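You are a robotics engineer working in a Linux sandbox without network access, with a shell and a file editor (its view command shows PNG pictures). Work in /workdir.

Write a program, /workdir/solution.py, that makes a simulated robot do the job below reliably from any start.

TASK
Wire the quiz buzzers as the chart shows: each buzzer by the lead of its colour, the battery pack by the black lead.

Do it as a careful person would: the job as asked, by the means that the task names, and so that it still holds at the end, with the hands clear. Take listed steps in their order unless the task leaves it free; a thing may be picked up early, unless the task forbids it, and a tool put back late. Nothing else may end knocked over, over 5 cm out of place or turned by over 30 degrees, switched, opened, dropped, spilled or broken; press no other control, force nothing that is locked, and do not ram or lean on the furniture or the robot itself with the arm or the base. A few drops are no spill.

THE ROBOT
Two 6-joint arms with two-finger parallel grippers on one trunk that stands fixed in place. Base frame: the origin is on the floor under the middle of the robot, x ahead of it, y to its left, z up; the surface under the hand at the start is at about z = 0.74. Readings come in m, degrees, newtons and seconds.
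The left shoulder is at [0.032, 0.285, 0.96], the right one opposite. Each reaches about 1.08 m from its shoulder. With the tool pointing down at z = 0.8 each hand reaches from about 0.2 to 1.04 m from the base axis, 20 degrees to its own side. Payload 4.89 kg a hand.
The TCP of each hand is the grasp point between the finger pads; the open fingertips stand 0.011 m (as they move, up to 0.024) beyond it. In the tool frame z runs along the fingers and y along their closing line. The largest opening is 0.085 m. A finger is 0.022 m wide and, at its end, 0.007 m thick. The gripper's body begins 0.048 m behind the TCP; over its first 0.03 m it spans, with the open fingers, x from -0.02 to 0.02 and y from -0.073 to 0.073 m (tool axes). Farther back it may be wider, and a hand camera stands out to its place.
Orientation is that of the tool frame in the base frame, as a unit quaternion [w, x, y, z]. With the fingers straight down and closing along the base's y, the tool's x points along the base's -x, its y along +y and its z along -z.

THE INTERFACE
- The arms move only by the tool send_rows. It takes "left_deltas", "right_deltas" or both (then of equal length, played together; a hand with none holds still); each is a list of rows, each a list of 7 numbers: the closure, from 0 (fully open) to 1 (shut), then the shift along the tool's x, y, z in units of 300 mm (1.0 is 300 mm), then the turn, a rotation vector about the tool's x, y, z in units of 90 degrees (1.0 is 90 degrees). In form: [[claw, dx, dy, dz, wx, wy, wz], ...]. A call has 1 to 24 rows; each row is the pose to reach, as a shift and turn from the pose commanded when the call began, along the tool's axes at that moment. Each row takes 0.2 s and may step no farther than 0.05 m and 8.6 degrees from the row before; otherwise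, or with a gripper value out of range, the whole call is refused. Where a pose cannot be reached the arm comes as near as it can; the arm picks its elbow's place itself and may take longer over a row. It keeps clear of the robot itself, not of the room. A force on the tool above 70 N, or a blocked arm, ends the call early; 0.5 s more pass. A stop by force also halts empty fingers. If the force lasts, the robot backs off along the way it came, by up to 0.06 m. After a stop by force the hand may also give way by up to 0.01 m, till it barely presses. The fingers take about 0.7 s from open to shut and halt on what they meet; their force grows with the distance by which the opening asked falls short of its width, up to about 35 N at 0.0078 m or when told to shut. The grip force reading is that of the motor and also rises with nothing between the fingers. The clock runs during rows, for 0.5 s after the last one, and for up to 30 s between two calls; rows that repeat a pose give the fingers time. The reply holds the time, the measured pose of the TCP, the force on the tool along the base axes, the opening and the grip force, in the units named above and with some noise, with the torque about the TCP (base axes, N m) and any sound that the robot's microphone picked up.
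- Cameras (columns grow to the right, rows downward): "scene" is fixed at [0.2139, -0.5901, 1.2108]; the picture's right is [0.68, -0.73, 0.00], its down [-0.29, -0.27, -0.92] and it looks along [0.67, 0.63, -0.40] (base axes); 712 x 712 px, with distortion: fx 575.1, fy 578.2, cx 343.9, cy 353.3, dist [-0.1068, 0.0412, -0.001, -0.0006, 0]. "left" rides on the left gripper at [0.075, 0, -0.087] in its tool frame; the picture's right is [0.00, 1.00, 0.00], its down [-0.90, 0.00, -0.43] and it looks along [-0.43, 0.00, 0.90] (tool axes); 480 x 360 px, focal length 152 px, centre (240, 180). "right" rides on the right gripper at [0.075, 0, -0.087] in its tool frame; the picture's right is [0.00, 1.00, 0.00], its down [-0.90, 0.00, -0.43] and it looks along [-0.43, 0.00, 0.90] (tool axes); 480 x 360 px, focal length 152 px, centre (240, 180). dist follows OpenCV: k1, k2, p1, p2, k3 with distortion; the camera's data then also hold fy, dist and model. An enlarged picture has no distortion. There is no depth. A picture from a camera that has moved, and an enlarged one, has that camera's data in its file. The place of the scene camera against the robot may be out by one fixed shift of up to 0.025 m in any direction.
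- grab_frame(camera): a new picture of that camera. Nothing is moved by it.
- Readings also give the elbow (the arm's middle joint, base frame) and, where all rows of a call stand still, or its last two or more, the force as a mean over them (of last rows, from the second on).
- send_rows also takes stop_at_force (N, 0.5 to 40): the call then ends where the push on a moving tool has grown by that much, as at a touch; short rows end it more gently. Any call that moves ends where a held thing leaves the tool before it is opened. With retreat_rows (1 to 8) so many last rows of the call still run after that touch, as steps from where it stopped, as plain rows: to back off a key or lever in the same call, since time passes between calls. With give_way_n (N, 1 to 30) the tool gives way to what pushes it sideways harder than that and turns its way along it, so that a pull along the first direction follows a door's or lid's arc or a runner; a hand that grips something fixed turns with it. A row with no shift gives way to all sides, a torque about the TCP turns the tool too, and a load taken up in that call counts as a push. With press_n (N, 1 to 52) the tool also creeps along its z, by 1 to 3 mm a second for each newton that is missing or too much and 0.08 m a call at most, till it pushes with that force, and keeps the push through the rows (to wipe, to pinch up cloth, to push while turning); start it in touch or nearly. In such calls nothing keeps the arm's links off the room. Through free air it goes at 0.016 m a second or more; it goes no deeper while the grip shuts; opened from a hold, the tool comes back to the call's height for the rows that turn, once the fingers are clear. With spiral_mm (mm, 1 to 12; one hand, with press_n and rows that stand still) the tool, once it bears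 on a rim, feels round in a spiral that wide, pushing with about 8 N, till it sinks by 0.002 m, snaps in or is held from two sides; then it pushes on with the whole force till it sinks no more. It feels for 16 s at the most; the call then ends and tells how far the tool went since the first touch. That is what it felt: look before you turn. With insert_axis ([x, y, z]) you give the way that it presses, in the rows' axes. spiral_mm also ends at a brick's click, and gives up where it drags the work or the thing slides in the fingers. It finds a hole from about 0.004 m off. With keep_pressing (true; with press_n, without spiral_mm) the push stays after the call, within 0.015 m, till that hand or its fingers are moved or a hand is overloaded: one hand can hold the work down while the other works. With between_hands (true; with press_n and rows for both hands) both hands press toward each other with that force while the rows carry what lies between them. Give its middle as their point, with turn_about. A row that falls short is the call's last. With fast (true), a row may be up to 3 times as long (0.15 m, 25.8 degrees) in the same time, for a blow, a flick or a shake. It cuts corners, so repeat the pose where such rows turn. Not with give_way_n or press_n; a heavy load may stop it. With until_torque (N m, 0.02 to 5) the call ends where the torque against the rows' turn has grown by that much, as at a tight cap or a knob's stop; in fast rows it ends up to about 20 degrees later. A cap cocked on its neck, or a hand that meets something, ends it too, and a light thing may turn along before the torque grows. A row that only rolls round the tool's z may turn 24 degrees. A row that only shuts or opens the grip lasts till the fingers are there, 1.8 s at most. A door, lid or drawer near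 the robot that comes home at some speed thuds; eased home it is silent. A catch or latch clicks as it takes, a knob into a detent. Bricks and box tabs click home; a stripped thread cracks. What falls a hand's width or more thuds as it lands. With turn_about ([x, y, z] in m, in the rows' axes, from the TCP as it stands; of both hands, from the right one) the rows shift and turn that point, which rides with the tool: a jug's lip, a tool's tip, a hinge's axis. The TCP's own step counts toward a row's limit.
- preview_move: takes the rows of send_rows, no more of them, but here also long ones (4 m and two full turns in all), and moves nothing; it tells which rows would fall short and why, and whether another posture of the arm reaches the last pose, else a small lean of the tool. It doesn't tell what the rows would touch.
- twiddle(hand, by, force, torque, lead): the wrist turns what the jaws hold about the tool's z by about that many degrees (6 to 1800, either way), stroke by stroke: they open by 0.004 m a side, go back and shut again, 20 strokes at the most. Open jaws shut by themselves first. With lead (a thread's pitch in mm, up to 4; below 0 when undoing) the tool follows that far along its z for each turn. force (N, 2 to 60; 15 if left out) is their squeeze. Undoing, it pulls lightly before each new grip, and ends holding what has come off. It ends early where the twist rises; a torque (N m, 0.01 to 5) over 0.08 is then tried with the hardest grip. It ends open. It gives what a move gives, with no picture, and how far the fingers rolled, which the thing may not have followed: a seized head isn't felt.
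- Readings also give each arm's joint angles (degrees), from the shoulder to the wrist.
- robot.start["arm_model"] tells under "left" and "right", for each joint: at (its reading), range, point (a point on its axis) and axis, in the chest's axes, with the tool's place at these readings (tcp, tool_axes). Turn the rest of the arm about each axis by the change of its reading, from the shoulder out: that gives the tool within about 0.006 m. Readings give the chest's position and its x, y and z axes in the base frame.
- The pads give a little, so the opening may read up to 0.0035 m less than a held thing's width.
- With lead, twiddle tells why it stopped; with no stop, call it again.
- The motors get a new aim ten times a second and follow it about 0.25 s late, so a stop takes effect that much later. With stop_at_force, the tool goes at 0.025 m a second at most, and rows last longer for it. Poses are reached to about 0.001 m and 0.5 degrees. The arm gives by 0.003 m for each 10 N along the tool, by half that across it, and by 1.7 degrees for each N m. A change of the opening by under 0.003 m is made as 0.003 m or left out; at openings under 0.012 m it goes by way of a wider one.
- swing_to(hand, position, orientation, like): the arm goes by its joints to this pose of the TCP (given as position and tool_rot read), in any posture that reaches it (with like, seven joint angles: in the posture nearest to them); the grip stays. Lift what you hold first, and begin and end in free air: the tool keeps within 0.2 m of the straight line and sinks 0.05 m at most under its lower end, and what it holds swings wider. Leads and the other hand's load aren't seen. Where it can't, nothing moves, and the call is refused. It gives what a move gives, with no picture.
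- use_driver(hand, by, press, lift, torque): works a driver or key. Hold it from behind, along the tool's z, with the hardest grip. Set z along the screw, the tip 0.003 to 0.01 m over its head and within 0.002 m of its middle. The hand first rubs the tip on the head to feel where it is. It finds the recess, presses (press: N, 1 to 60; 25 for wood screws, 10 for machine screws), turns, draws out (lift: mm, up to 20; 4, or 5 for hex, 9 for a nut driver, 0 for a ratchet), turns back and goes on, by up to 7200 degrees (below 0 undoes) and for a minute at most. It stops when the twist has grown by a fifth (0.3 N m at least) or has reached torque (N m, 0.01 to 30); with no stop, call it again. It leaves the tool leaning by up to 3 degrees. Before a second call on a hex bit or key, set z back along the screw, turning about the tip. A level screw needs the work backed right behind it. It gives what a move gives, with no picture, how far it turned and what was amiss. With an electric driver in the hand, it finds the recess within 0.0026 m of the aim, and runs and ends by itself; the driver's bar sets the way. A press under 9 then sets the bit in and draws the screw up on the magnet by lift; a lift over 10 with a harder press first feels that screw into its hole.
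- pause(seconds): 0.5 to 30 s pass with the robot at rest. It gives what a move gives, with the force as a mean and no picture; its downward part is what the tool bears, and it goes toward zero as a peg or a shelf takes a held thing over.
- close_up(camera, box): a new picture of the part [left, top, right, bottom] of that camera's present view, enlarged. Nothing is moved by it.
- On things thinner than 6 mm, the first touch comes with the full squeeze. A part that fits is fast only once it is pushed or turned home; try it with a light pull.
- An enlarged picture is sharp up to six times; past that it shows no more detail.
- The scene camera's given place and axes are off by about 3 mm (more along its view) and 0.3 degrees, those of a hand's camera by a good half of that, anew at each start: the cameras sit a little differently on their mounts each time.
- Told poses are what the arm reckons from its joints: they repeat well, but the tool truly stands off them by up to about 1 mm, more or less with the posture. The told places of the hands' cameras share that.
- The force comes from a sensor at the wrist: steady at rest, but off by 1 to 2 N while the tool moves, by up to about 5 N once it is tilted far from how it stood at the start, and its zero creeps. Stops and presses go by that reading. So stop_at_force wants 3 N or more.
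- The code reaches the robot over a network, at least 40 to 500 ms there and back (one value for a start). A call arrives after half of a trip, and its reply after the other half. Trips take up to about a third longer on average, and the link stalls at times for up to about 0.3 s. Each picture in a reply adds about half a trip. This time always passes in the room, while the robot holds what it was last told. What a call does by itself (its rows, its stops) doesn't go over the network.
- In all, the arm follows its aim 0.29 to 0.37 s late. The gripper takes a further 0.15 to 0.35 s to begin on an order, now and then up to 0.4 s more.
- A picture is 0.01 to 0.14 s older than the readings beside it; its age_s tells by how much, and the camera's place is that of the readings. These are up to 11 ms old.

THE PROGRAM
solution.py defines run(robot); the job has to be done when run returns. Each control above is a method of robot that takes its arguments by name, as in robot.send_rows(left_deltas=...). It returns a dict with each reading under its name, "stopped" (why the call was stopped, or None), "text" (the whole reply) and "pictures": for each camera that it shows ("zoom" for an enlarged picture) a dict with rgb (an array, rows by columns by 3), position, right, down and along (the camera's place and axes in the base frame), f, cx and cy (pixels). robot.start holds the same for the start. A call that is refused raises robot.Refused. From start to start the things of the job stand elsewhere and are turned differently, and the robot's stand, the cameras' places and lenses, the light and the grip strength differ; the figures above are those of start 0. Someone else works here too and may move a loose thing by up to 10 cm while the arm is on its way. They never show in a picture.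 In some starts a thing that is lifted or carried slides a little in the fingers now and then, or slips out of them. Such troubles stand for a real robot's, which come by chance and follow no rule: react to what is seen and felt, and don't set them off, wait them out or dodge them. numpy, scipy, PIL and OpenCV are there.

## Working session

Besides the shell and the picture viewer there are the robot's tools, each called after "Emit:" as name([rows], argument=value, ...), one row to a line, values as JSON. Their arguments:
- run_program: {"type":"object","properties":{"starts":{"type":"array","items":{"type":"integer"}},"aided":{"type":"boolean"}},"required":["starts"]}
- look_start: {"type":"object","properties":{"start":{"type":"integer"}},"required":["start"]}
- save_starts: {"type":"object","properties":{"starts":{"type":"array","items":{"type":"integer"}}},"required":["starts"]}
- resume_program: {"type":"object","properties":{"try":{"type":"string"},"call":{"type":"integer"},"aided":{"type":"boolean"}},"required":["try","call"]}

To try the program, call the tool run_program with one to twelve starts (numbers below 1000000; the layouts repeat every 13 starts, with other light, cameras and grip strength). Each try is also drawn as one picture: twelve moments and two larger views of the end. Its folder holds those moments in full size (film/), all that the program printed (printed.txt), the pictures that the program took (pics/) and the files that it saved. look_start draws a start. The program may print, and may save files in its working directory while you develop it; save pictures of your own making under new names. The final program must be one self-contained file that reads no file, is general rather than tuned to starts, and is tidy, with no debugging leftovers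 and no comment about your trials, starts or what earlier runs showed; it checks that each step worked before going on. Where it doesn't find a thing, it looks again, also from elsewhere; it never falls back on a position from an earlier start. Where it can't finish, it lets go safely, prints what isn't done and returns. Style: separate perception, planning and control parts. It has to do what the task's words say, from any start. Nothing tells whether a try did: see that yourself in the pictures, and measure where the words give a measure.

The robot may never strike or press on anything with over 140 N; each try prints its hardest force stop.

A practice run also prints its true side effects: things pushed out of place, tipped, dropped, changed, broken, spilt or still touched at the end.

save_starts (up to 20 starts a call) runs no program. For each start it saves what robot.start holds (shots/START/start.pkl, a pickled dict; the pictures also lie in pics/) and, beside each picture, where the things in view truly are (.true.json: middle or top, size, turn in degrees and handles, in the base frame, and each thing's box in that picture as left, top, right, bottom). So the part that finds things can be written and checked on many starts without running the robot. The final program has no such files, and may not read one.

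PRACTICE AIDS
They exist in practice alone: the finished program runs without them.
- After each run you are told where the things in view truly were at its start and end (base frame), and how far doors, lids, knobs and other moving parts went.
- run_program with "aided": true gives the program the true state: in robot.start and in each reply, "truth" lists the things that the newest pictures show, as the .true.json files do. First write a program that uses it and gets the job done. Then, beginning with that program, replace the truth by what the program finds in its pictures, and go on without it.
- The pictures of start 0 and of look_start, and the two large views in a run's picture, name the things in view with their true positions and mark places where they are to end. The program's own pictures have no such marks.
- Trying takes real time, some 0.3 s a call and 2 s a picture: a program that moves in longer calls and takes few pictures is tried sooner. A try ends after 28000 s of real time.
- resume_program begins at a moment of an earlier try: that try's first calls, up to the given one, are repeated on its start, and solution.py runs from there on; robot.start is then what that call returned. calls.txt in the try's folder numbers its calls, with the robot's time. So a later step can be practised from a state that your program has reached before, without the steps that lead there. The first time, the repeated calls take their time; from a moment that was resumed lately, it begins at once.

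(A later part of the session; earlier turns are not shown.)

```bash
cd /workdir && wc -l src/*.py dev/* && cat src/a_common.py src/b_perception.py
```

```text
  153 src/a_common.py
  376 src/b_perception.py
  136 src/c_plugs.py
  355 src/d_planning.py
  169 src/e_control.py
  371 src/f_job.py
   44 dev/base.py
    5 dev/build.sh
   27 dev/collect.py
   10 dev/ed.py
   14 dev/ev.py
   33 dev/geo.py
   29 dev/ins.py
    2 dev/lg
   22 dev/lib.py
   17 dev/mont.py
   64 dev/shim.py
    3 dev/sm
 1830 total
"""Wires the quiz buzzers and the battery pack to the control unit as the chart shows.

Perception finds the boxes, their sockets, the chart's numbers and the loose plugs in the
hand cameras' pictures. Planning chooses a plug, a hand, a grasp and a route. Control carries
the plan out with guarded moves. Lengths are in metres, angles in degrees, forces in newtons.
"""
import itertools
from contextlib import suppress
from dataclasses import dataclass, replace
from functools import lru_cache

import cv2
import numpy as np
from scipy import ndimage
from scipy.sparse.csgraph import dijkstra
from scipy.spatial.transform import Rotation

# ======================================================================================
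# The things and their sizes
# ======================================================================================

TABLE_Z = 0.74
SOCKET_Z = TABLE_Z + 0.040
HOLE_RADIUS = 0.0037
BUZZERS = ("red", "yellow", "green", "blue")
LEADS = BUZZERS + ("black",)

BUZZER_SIZE = (0.072, 0.072, 0.066)
BOX_SIZES = {**dict.fromkeys(BUZZERS, BUZZER_SIZE),
             "battery": (0.080, 0.080, 0.068), "unit": (0.080, 0.250, 0.076)}
UNIT_SOCKETS = {"DC": 0.092, 1: 0.040, 2: -0.004, 3: -0.048, 4: -0.092}   # left of its middle

PLUG_BODY = np.array([0.030, 0.016, 0.016])
PLUG_ROUNDING = 0.003
PLUG_REST_Z = TABLE_Z + PLUG_BODY[2] / 2
RELIEF_LENGTH = 0.010
HANGING_LENGTH = 0.575  # from the fingers that hold one plug down to the tip of the other
PIN_LENGTH = {**dict.fromkeys(BUZZERS, 0.030), "black": 0.010}

CAMERA_IN_TOOL = np.array([0.075, 0.0, -0.087])
RELEASE_OPENING = 0.026
CORD_OPENING = 0.018
UP = np.array([0.0, 0.0, 1.0])


def normalized(vector):
    return vector / np.maximum(np.linalg.norm(vector, axis=-1, keepdims=True), 1e-12)


def wrapped(angle):
    return (angle + 180.0) % 360.0 - 180.0


def direction(heading):
    return np.array([np.cos(np.radians(heading)), np.sin(np.radians(heading)), 0.0])


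def turned(heading, pitch=0.0, roll=0.0):
    """Axes whose x points along the heading, raised by the pitch; the roll is about the heading."""
    return Rotation.from_euler("ZXY", [heading, roll, -pitch], degrees=True).as_matrix()


@dataclass
class Box:
    """A housing on the table. Its sockets face against its heading."""
    name: str
    centre: np.ndarray
    heading: float
    size: np.ndarray

    @property
    def axes(self):
        return turned(self.heading)

    def corners(self, margin=0.0):
        signs = np.array(list(itertools.product((-1, 1), repeat=3)))
        return self.centre + (signs * (self.size / 2 + margin)) @ self.axes.T

    def distance(self, points):
        beyond = np.abs((points - self.centre) @ self.axes) - self.size / 2
        return np.linalg.norm(np.maximum(beyond, 0), axis=-1) + np.minimum(beyond.max(axis=-1), 0)

    def parts(self):
        """The housing with what stands out from it: screw tabs, and a dome or the lamps."""
        def part(offset, size):
            return Box(self.name, self.centre + self.axes @ offset, self.heading, np.array(size))

        depth, width, height = self.size
        parts = [self, part([0, 0, 0.003 - height / 2], [0.020, width + 0.026, 0.006])]
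        if self.name in BUZZERS:
            parts += [part([0, 0, height / 2 + 0.004], [0.058, 0.058, 0.008]),
                      part([0, 0, height / 2 + 0.012], [0.044, 0.044, 0.024])]
        if self.name == "unit":
            parts.append(part([0.010, -0.026, height / 2 + 0.008], [0.020, 0.154, 0.016]))
        return parts

    def socket(self, label=None):
        side = UNIT_SOCKETS[label] if self.name == "unit" else 0.0
        mouth = self.centre + self.axes @ [-self.size[0] / 2, side, 0.0]
        name = self.name if label is None else f"{self.name} socket {label}"
        return Socket(name, np.array([mouth[0], mouth[1], SOCKET_Z]), self.heading)


@dataclass
class Socket:
    name: str
    mouth: np.ndarray
    heading: float

    def seat(self):
        """Where the middle of a plug's body is once it is home."""
        return self.mouth - direction(self.heading) * PLUG_BODY[0] / 2


@dataclass
class Plug:
    """A plug: the middle of its body and its axes, x towards the pin."""
    colour: str
    centre: np.ndarray
    axes: np.ndarray

    @property
    def heading(self):
        return np.degrees(np.arctan2(self.axes[1, 0], self.axes[0, 0]))

    @property
    def pitch(self):
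        return np.degrees(np.arcsin(np.clip(self.axes[2, 0], -1, 1)))

    @property
    def tip(self):
        return self.at(PLUG_BODY[0] / 2 + PIN_LENGTH[self.colour])

    @property
    def tail(self):
        return self.at(-PLUG_BODY[0] / 2 - RELIEF_LENGTH)

    def at(self, along):
        return self.centre + along * self.axes[:, 0]

    def box(self):
        return Box(self.colour, self.centre, self.heading, PLUG_BODY)

    def cord_box(self):
        """The room that the cord takes as it bends away from the plug."""
        return Box(self.colour, self.at(-0.033), self.heading, np.array([0.036, 0.016, 0.016]))

    def at_height(self, height, eye):
        """The plug moved to this height along the line of sight from the eye."""
        ray = self.centre - eye
        return replace(self, centre=self.centre + ray * (height - self.centre[2]) / ray[2])


# ======================================================================================
# Perception
# ======================================================================================

TABLE_TINT = np.array([1.0, 0.915, 0.745])   # the table's colour when greys are neutral
FINGER_LINE = 0.06                           # below this slope a hand camera sees its own fingers


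def ramp(value, low, high):
    return np.clip((value - low) / (high - low), 0.0, 1.0)


class View:
    """A picture with its camera, and maps of how much each pixel looks like a material."""

    def __init__(self, picture, table_colour=None, on_hand=True):
        self.eye = np.array(picture["position"], float)
        self.axes = np.array([picture["right"], picture["down"], picture["along"]], float)
        self.focal = np.array([picture["f"], picture.get("fy", picture["f"])], float)
        self.middle = np.array([picture["cx"], picture["cy"]], float) - 0.5
        self.on_hand = on_hand
        rgb = cv2.GaussianBlur(np.asarray(picture["rgb"], np.float32), (0, 0), 0.6) + 1.0
        self.shape = rgb.shape[:2]
        if table_colour is None:
            rows = self.middle[1] + FINGER_LINE * self.focal[1] if on_hand else self.shape[0]
            table_colour = np.median(rgb[int(rows / 3):int(rows)].reshape(-1, 3), axis=0)
        self.table_colour = table_colour
        self.rgb = (rgb * TABLE_TINT / table_colour).astype(np.float32)
        self._maps = {}

    def project(self, points):
        local = (np.asarray(points) - self.eye) @ self.axes.T
        return self.middle + self.focal * local[..., :2] / np.maximum(local[..., 2:], 1e-4)

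    def ray(self, pixel):
        return normalized(np.append((np.asarray(pixel) - self.middle) / self.focal, 1.0) @ self.axes)

    def shows(self, points, past_fingers=False):
        """Which points lie in the picture, by default only in the part clear of the fingers."""
        u, v = np.moveaxis(self.project(points), -1, 0)
        bottom = self.shape[0] - 1
        if self.on_hand and not past_fingers:
            bottom = min(bottom, self.middle[1] + FINGER_LINE * self.focal[1])
        return (u >= 0) & (u <= self.shape[1] - 1) & (v >= 0) & (v <= bottom)

    def sample(self, image, points):
        """The image's values where a two-dimensional array of points appears."""
        pixels = np.clip(self.project(points), -1e4, 1e4).astype(np.float32)
        return cv2.remap(image, pixels[..., 0], pixels[..., 1], cv2.INTER_LINEAR,
                         borderMode=cv2.BORDER_REPLICATE)

    def covered_by(self, solids):
        """The part of the picture that convex solids, each given by its corners, take up."""
        mask = np.zeros(self.shape, np.uint8)
        for corners in solids:
            if ((corners - self.eye) @ self.axes[2]).min() > 0.01:
                outline = cv2.convexHull(np.round(self.project(corners)).astype(np.int32))
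                cv2.fillConvexPoly(mask, outline, 1)
        return mask.astype(np.float32)

    def map(self, material):
        if material not in self._maps:
            self._maps[material] = self._measure(material).astype(np.float32)
        return self._maps[material]

    def _measure(self, material):
        red, green, blue = np.moveaxis(self.rgb, -1, 0)
        value = self.rgb.max(axis=-1)
        scale = value + 0.05
        if material == "red":
            return ramp((red - np.maximum(green, blue)) / scale, 0.25, 0.55)
        if material == "yellow":
            return ramp((np.minimum(red, green) - blue) / scale, 0.22, 0.48)
        if material == "green":
            return ramp((green - np.maximum(red, blue)) / scale, 0.04, 0.36)
        if material == "blue":
            return ramp((blue - np.maximum(red, green)) / scale, 0.08, 0.36)
        if material == "coloured":
            return np.max([self.map(colour) for colour in BUZZERS], axis=0)
        if material == "cords":
            return np.maximum(self.map("coloured"), self.map("black"))
        if material == "grey":
            dim = 1 - ramp(self.map("brightness"), 0.45, 0.85)
            return np.maximum(self.map("neutral"), dim * (1 - self.map("coloured")))
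        if material == "neutral":
            return (1 - ramp((red - blue) / value, 0.06, 0.20)) * (1 - self.map("coloured"))
        if material == "slate":
            return (1 - ramp(self.map("brightness"), 0.42, 0.72)) * (1 - self.map("coloured"))
        if material == "shade":
            return -np.log(value)
        if material == "brightness":
            return value / self._table_brightness(value)
        if material == "black":
            dark = 1 - ramp(self.map("brightness"), 0.36, 0.60)
            return dark * (1 - ramp(np.ptp(self.rgb, axis=-1) / scale, 0.18, 0.38))
        raise ValueError(material)

    def _table_brightness(self, value):
        tint = np.abs(self.rgb / value[..., None] - TABLE_TINT).max(axis=-1)
        table = (tint < 0.09) & (value > 0.45 * np.percentile(value, 90))
        small = cv2.resize(np.dstack([table * value, table]).astype(np.float32), None,
                           fx=0.125, fy=0.125, interpolation=cv2.INTER_AREA)
        total, weight = np.moveaxis(cv2.GaussianBlur(small, (0, 0), 4.0), -1, 0)
        usual = np.median(value[table]) if table.any() else 1.0
        return cv2.resize((total + 0.02 * usual) / (weight + 0.02), self.shape[::-1])


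class Grid:
    """A raster on the table, for looking at a picture as if from straight above."""

    def __init__(self, centre, half_size, cell):
        self.cell = cell
        self.x, self.y = (centre[i] + np.arange(-half_size[i], half_size[i], cell) for i in (0, 1))

    def points(self, height):
        x, y = np.meshgrid(self.x, self.y, indexing="ij")
        return np.dstack([x, y, np.full_like(x, height)])

    def stencil(self, heading, reach):
        """Coordinates along and across a heading for a square patch of cells."""
        count = int(reach / self.cell)
        x, y = np.mgrid[-count:count + 1, -count:count + 1] * self.cell
        cos, sin, _ = direction(heading)
        return x * cos + y * sin, y * cos - x * sin

    @staticmethod
    def mean_over(image, region):
        kernel = region.astype(np.float32) / region.sum()
        return cv2.filter2D(image, -1, kernel, borderType=cv2.BORDER_CONSTANT)

    def peaks(self, scores, least, apart):
        """The best local maxima of a stack of score maps, as (score, layer, x, y)."""
        best = scores.max(axis=0)
        tops = (best >= ndimage.maximum_filter(best, int(2 * apart / self.cell))) & (best > least)
        found = []
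        for i, j in sorted(zip(*np.nonzero(tops)), key=lambda cell: -best[cell]):
            if all(np.hypot(self.x[i] - x, self.y[j] - y) > apart for _, _, x, y in found):
                found.append((best[i, j], scores[:, i, j].argmax(), self.x[i], self.y[j]))
        return found


# -- Fitting a shape's outline to the edges in pictures ---------------------------------

def box_outline(size, rounding, eye, spacing):
    """Points and outward normals on the outline of a rounded box, in its own axes."""
    half = np.asarray(size) / 2 - rounding
    points, normals = [], []
    for axis in range(3):
        i, j = (axis + 1) % 3, (axis + 2) % 3
        for sign_i, sign_j in itertools.product((-1, 1), repeat=2):
            if (sign_i * eye[i] > half[i]) == (sign_j * eye[j] > half[j]):
                continue
            edge = np.zeros((max(int(2 * half[axis] / spacing), 2), 3))
            edge[:, axis] = np.linspace(-0.9, 0.9, len(edge)) * half[axis]
            edge[:, i], edge[:, j] = sign_i * half[i], sign_j * half[j]
            normal = normalized(np.cross(np.eye(3)[axis], edge[0] - eye))
            normal *= np.sign(normal @ edge[0])
            points.append(edge + rounding * normal)
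            normals.append(np.tile(normal, (len(edge), 1)))
    return np.vstack(points), np.vstack(normals)


def edge_offsets(view, image, points, normals, reach):
    """For each point: how far along its normal the image steps down, and by how much."""
    pixel = np.linalg.norm(points.mean(axis=0) - view.eye) / view.focal[0]
    step, span = pixel / 2, 5
    count = int(max(reach, 2 * pixel) / step)
    offsets = (np.arange(-count - span, count + span) + 0.5) * step
    profile = view.sample(image, points[:, None] + offsets[:, None] * normals[:, None])
    total = np.pad(np.cumsum(profile, axis=1), ((0, 0), (1, 0)))
    drop = (2 * total[:, span:-span] - total[:, :-2 * span] - total[:, 2 * span:]) / span
    places = np.arange(-count, count + 1)
    best = np.argmax(drop * (1 - 0.3 * (places / count) ** 2), axis=1)
    best = np.clip(best, 1, 2 * count - 1)
    before, peak, after = (drop[np.arange(len(best)), best + k] for k in (-1, 0, 1))
    between = np.clip(0.5 * (before - after) / np.minimum(before - 2 * peak + after, -1e-6), -1, 1)
    return (places[best] + between) * step, peak, pixel


def fit_outline(views, outline, centre, axes, spread, reaches, past_fingers=False):
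    """Shifts and turns a shape until its outline lies on the pictures' edges.

    outline(eye) gives (material, points, normals) for each part. spread says how far the pose
    may be off: three shifts and three turns, in the shape's own axes. Returns the pose and, for
    each view, the share of the outline that found an edge.
    """
    prior = 1 / np.maximum(np.r_[spread[:3], np.radians(spread[3:])], 1e-6) ** 2
    moved, support = np.zeros(6), np.zeros(len(views))
    for reach in reaches:
        matrix, vector = np.diag(prior), -prior * moved
        for index, view in enumerate(views):
            hits = []
            for material, points, normals in outline((view.eye - centre) @ axes):
                world = centre + points @ axes.T
                offset, contrast, pixel = edge_offsets(view, view.map(material), world,
                                                       normals @ axes.T, reach)
                valid = (contrast > 0.25) & view.shows(world, past_fingers)
                scale = max(reach / 2, pixel)
                weight = valid * np.minimum(contrast, 0.7) / (1 + (offset / scale) ** 2) ** 2
                weight /= (1.5 * pixel) ** 2
                slopes = np.hstack([normals, np.cross(points, normals)])
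                matrix += slopes.T @ (slopes * weight[:, None])
                vector += slopes.T @ (offset * weight)
                hits.extend(valid & (np.abs(offset) < max(1.5 * pixel, 0.0006)))
            support[index] = np.mean(hits)
        change = np.linalg.solve(matrix, vector)
        moved += change
        centre = centre + axes @ change[:3]
        axes = axes @ Rotation.from_rotvec(change[3:]).as_matrix()
    return centre, axes, support


# -- Boxes and sockets ------------------------------------------------------------------

def box_material(name):
    return {"battery": "grey", "unit": "slate"}.get(name, name)


def spot_boxes(view, name):
    """Places where a box of this kind may stand, as (score, box), the likeliest first."""
    size = np.array(BOX_SIZES[name])
    grid = Grid(view.eye + [0.1, 0.0, 0.0], (0.35, 0.5), 0.004)
    foot, top = grid.points(TABLE_Z), grid.points(TABLE_Z + size[2])
    shown = (view.shows(foot) & view.shows(top)).astype(np.float32)
    material = view.map(box_material(name))
    lid = material
    if name == "battery":
        brightness = view.map("brightness")
        lid = view.map("neutral") * ramp(brightness, 0.5, 0.6) * (1 - ramp(brightness, 0.9, 0.97))
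    if name == "unit":
        lid = view.map("neutral") * (1 - ramp(view.map("brightness"), 0.55, 0.75))
    footprint = shown * np.minimum(ndimage.grey_closing(view.sample(material, foot), 10),
                                   ndimage.grey_closing(view.sample(lid, top), 10))
    headings, scores = np.arange(-30.0, 31.0, 5.0), []
    for heading in headings:
        along, across = grid.stencil(heading, np.hypot(*size[:2]) / 2 + 0.025)
        beyond = np.maximum(np.abs(along) - size[0] / 2, np.abs(across) - size[1] / 2)
        rim = (beyond > 0.002) & (beyond < 0.016)
        scores.append(grid.mean_over(footprint, beyond < 0)
                      - 1.2 * grid.mean_over(footprint + 0.3 * (1 - shown), rim))
    return [(score, Box(name, np.array([x, y, TABLE_Z + size[2] / 2]), headings[layer], size))
            for score, layer, x, y in grid.peaks(np.array(scores), 0.35, 0.05)]


def fit_box(views, box):
    """The box fitted to its outline in the views, or None if it is not there."""
    def outline(eye):
        return [(box_material(box.name), *box_outline(box.size, 0.003, eye, 0.003))]

    centre, axes, support = fit_outline(views, outline, box.centre, box.axes,
                                        [0.02, 0.02, 0.002, 0, 0, 10],
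                                        [0.024, 0.016, 0.010, 0.006, 0.003, 0.002, 0.002])
    if support.max() < 0.35:
        return None
    centre[2] = box.centre[2]
    return replace(box, centre=centre, heading=np.degrees(np.arctan2(axes[1, 0], axes[0, 0])))


def squared_up(boxes):
    """The boxes, with those that stand parallel within the fit's noise given one heading."""
    usual = np.median([box.heading for box in boxes.values()] or [0.0])
    return {name: replace(box, heading=usual) if abs(box.heading - usual) < 2.5 else box
            for name, box in boxes.items()}


def find_socket(view, socket, reach, past_fingers=False):
    """The socket where its dark hole appears near the expected place, or None."""
    cell, rim = 0.00025, 0.0065
    steps = np.arange(-reach - rim, reach + rim, cell)
    left = direction(socket.heading + 90)
    face = socket.mouth + steps[:, None, None] * UP + steps[None, :, None] * left
    shade = view.sample(view.map("shade"), face)
    count = int(rim / cell)
    up, side = np.mgrid[-count:count + 1, -count:count + 1] * cell
    radius = np.hypot(up, side)
    around = (radius > HOLE_RADIUS + 0.0002) & (radius < rim)
    hole = Grid.mean_over(shade, radius < HOLE_RADIUS - 0.0002)
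    sectors = [Grid.mean_over(shade, around & part)
               for part in (side > abs(up), -side > abs(up), up > abs(side))]
    score = (hole - (np.max(sectors, axis=0) + np.mean(sectors, axis=0)) / 2)[count:-count, count:-count]
    peak = np.unravel_index(score.argmax(), score.shape)
    if score[peak] < 0.35:
        return None
    labels, _ = ndimage.label(score > 0.8 * score[peak])
    i, j = ndimage.center_of_mass((score - 0.8 * score[peak]) * (labels == labels[peak]))
    seen = socket.mouth + (steps[count] + i * cell) * UP + (steps[count] + j * cell) * left
    if not view.shows(seen, past_fingers):
        return None
    ray = seen - view.eye
    return replace(socket, mouth=view.eye + ray * (SOCKET_Z - view.eye[2]) / ray[2])


# -- The chart --------------------------------------------------------------------------

DIGIT_STROKES = {
    1: [[(1.5, 2.6), (5.6, 0.7), (5.2, 9.3)], [(0.8, 9.3), (9.2, 9.3)]],
    2: [[(1.4, 2.6), (2.8, 1.0), (5.2, 0.7), (7.6, 1.2), (8.4, 3.0), (7.0, 4.8), (2.8, 7.2),
         (1.4, 9.2), (9.2, 9.2)]],
    3: [[(1.5, 2.3), (3.0, 0.9), (5.2, 0.7), (7.4, 1.2), (8.1, 2.8), (7.0, 4.3), (4.4, 4.9),
         (7.3, 5.5), (8.6, 7.2), (7.6, 8.8), (5.0, 9.3), (2.6, 8.9), (1.3, 7.4)]],
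    4: [[(7.0, 9.4), (7.0, 0.6), (0.8, 7.2), (9.4, 7.2)]],
}


def digit_pattern(ink):
    """The ink's bounding box, scaled to a fixed size, with zero mean and unit length."""
    x, y, width, height = cv2.boundingRect(ink)
    patch = cv2.resize(ink[y:y + height, x:x + width].astype(np.float32), (16, 24),
                       interpolation=cv2.INTER_AREA)
    patch = cv2.GaussianBlur(patch, (0, 0), 1.0).ravel()
    return normalized(patch - patch.mean())


def read_digit(cell):
    """The large digit in an upright cell of the chart, or None if it is not clear."""
    _, ink = cv2.threshold(cv2.normalize(cell, None, 0, 255, cv2.NORM_MINMAX, cv2.CV_8U), 0, 1,
                           cv2.THRESH_BINARY + cv2.THRESH_OTSU)
    count, labels, stats, _ = cv2.connectedComponentsWithStats(ink)
    if count < 2:
        return None
    tallest = 1 + stats[1:, cv2.CC_STAT_HEIGHT].argmax()
    if stats[tallest, cv2.CC_STAT_HEIGHT] < 0.5 * len(cell):
        return None
    pattern = digit_pattern((labels == tallest).astype(np.uint8))
    likeness = []
    for digit, strokes in DIGIT_STROKES.items():
        drawn = np.zeros((190, 140), np.uint8)
        cv2.polylines(drawn, [np.int32(np.array(stroke) * (10, 15) + 20) for stroke in strokes],
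                      False, 1, 24)
        likeness.append((pattern @ digit_pattern(drawn), digit))
    (best, digit), (second, _) = sorted(likeness, reverse=True)[:2]
    return digit if best > 0.7 and best - second > 0.12 else None


def framed_cells(view, colour):
    """The corners of each four-sided frame of this colour: top left first, then clockwise."""
    frame = cv2.morphologyEx((view.map(colour) > 0.2).astype(np.uint8), cv2.MORPH_CLOSE,
                             np.ones((3, 3), np.uint8))
    contours, tree = cv2.findContours(frame, cv2.RETR_CCOMP, cv2.CHAIN_APPROX_NONE)
    for index, contour in enumerate(contours):
        if tree[0, index, 3] < 0 or cv2.contourArea(contour) < 600:
            continue
        hull = cv2.convexHull(contour)
        corners = cv2.approxPolyDP(hull, 0.04 * cv2.arcLength(hull, True), True)[:, 0]
        if len(corners) == 4:
            rays = np.array([view.ray(corner) for corner in corners])
            leftward = rays @ np.cross(UP, rays.mean(axis=0))
            by_height = np.argsort(-rays[:, 2])
            top = sorted(by_height[:2], key=lambda k: -leftward[k])
            bottom = sorted(by_height[2:], key=lambda k: leftward[k])
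            yield corners[top + bottom].astype(np.float32)


def read_chart(view):
    """The socket number that the chart gives in each colour's frame, as far as it can be read."""
    numbers = {}
    square = np.float32([(0, 0), (100, 0), (100, 100), (0, 100)])
    for colour in BUZZERS:
        for corners in framed_cells(view, colour):
            cell = cv2.warpPerspective(-view.rgb.max(axis=-1),
                                       cv2.getPerspectiveTransform(corners, square), (100, 100))
            digit = read_digit(cell[32:97, 12:88])
            if digit:
                numbers[colour] = digit
    return numbers


def completed(numbers):
    """The numbers that are beyond doubt; three different ones settle the fourth."""
    numbers = {colour: number for colour, number in numbers.items()
               if list(numbers.values()).count(number) == 1}
    if len(numbers) == 3:
        numbers[(set(BUZZERS) - set(numbers)).pop()] = ({1, 2, 3, 4} - set(numbers.values())).pop()
    return numbers
```

```bash
cd /workdir && cat src/c_plugs.py
```

```text
# -- Plugs and cords --------------------------------------------------------------------

def lookalikes(colour, boxes, plugged):
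    """Corners of the fixed things that could be taken for a loose plug of this colour."""
    solids = [part.corners(0.004) for box in boxes.values()
              if colour in (box.name, "black") for part in box.parts()]
    return solids + [plug.box().corners(0.005) for plug in plugged if plug.colour == colour]


def tail_evidence(view, plug):
    """How much the plug's ends look as they should: a pin in front, a cord behind."""
    def strip(material, start, end, width):
        along, across = np.meshgrid(np.linspace(start, end, 8), np.linspace(-width, width, 17))
        points = plug.centre + np.dstack([along, across]) @ plug.axes[:, :2].T
        return view.sample(view.map(material), points)

    def as_tail(sign):
        cord = strip(plug.colour, sign * 0.030, sign * 0.042, 0.013).max(axis=0).mean()
        if plug.colour == "black":
            return cord + strip("black", sign * 0.020, sign * 0.028, 0.002).mean()
        relief = strip("slate", sign * 0.020, sign * 0.024, 0.002).mean()
        pin = strip("grey", sign * 0.029, sign * 0.042, 0.002).mean()
        return cord + 0.5 * relief - pin

    return as_tail(-1) - as_tail(1)


def facing_right_way(views, plug):
    if sum(tail_evidence(view, plug) for view in views) >= 0:
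        return plug
    return replace(plug, axes=plug.axes * [-1, -1, 1])


def spot_plugs(view, colour, ignored, around, half_size, height=PLUG_REST_Z):
    """Plugs of this colour that lie level at about this height, as (score, plug), best first."""
    grid = Grid(around, half_size, 0.0015)
    material = view.map(colour) * (1 - view.covered_by(ignored))
    foot, top = (grid.points(height + sign * 0.006) for sign in (-1, 1))
    footprint = np.minimum(view.sample(material, foot), view.sample(material, top))
    footprint *= view.shows(foot) & view.shows(top)
    headings, scores = np.arange(0.0, 180.0, 15.0), []
    for heading in headings:
        along, across = grid.stencil(heading, 0.027)
        beyond = np.maximum(np.abs(along) - PLUG_BODY[0] / 2, np.abs(across) - PLUG_BODY[1] / 2)
        scores.append(grid.mean_over(footprint, beyond < -0.001)
                      - 1.2 * grid.mean_over(footprint, (beyond > 0.002) & (beyond < 0.008)))
    return [(score, facing_right_way([view], Plug(colour, np.array([x, y, height]),
                                                  turned(headings[layer]))))
            for score, layer, x, y in grid.peaks(np.array(scores), 0.42, 0.014)]


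def fit_plug(views, plug, spread, reaches, past_fingers=False, ends_only=False):
    """The plug fitted to its outline in the views, and the share of it that the views show."""
    def outline(eye):
        points, normals = box_outline(PLUG_BODY, PLUG_ROUNDING, eye, 0.001)
        wanted = (np.abs(normals[:, 1]) < 0.1) | (not ends_only)
        return [(plug.colour, points[wanted], normals[wanted])]

    centre, axes, support = fit_outline(views, outline, plug.centre, plug.axes, spread, reaches,
                                        past_fingers)
    return replace(plug, centre=centre, axes=axes), support.mean()


def colour_share(view, plug):
    """How much of the place where the plug should appear has its colour."""
    inside = view.covered_by([plug.box().corners(-0.002)])
    return (view.map(plug.colour) * inside).sum() / max(inside.sum(), 1.0)


def crossing(rays):
    """The point nearest to all rays, each given as (origin, unit direction)."""
    across = [np.eye(3) - np.outer(along, along) for _, along in rays]
    return np.linalg.solve(sum(across), sum(a @ origin for a, (origin, _) in zip(across, rays)))


def measure_plug(views, guess, ignored):
    """The plug near the guess, from two views of it, or None if they do not agree on one."""
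    sightings = []
    for view in views:
        found = spot_plugs(view, guess.colour, ignored, guess.centre, (0.07, 0.07), guess.centre[2])
        sightings.append([(view.eye, normalized(plug.centre - view.eye), plug) for _, plug in found])
    pairs = []
    for pair in itertools.product(*sightings):
        centre = crossing([sighting[:2] for sighting in pair])
        miss = np.linalg.norm(np.cross(centre - pair[0][0], pair[0][1]))
        if miss < 0.003 and TABLE_Z - 0.01 < centre[2] < TABLE_Z + 0.11:
            pairs.append(replace(pair[0][2], centre=centre))
    if not pairs:
        return None
    plug = min(pairs, key=lambda other: np.linalg.norm(other.centre - guess.centre))
    reaches = [0.004, 0.003, 0.002, 0.002, 0.0015, 0.0015]
    plug, support = max((fit_plug(views, replace(plug, axes=plug.axes @ turned(0, roll=roll)),
                                  [0.005, 0.005, 0.008, 10, 15, 15], reaches)
                         for roll in (0, 30, -30)), key=lambda fit: fit[1])
    if support < 0.35:
        return None
    if plug.centre[2] < PLUG_REST_Z + 0.006 and abs(plug.pitch) < 11:
        plug = plug.at_height(PLUG_REST_Z, np.mean([view.eye for view in views], axis=0))
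        return facing_right_way(views, replace(plug, axes=turned(plug.heading)))
    return facing_right_way(views, replace(plug, axes=turned(plug.heading, plug.pitch)))


def held_offset(view, plug):
    """How far ahead and to the left of its reckoned place a held plug appears, or None."""
    seen, _ = fit_plug([view], plug, [0.008, 0, 0, 0, 0, 0], [0.009, 0.005], True, ends_only=True)
    seen, _ = fit_plug([view], seen, [0.003, 0.003, 0, 0, 0, 0], [0.004, 0.002, 0.0015, 0.001], True)
    return (seen.centre - plug.centre) @ plug.axes[:, :2] if colour_share(view, seen) > 0.4 else None


def spot_cord(views, colour, ignored, around):
    """Straight stretches of a cord that lie free on the table, as (place, heading)."""
    grid = Grid(around, (0.17, 0.22), 0.0015)
    points = grid.points(TABLE_Z + 0.0025)
    own = np.min([view.sample(view.map(colour) * (1 - view.covered_by(ignored)), points)
                  * view.shows(points) for view in views], axis=0)
    others = np.max([view.sample(view.map("cords"), points) for view in views], axis=0)
    headings, scores = np.arange(-90.0, 90.0, 15.0), []
    for heading in headings:
        along, across = np.abs(grid.stencil(heading, 0.024))
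        flanks = (along < 0.014) & (across > 0.0055) & (across < 0.016)
        scores.append(grid.mean_over(own, (along < 0.013) & (across < 0.0016))
                      - 4 * grid.mean_over(others, flanks))
    return [(np.array([x, y, TABLE_Z]), headings[layer])
            for _, layer, x, y in grid.peaks(np.array(scores), 0.35, 0.008)]


def cord_cover(views, plug, points):
    """For points near a plug: how much of the views shows a cord there, from 0 to 1."""
    cover = []
    for view in views:
        own = view.covered_by([plug.box().corners(0.0015)])
        cords = view.sample(view.map("cords"), points)
        cover.append(np.where(view.sample(own, points) > 0, np.inf, cords))
    return np.nan_to_num(np.min(cover, axis=0), posinf=0.0)
```

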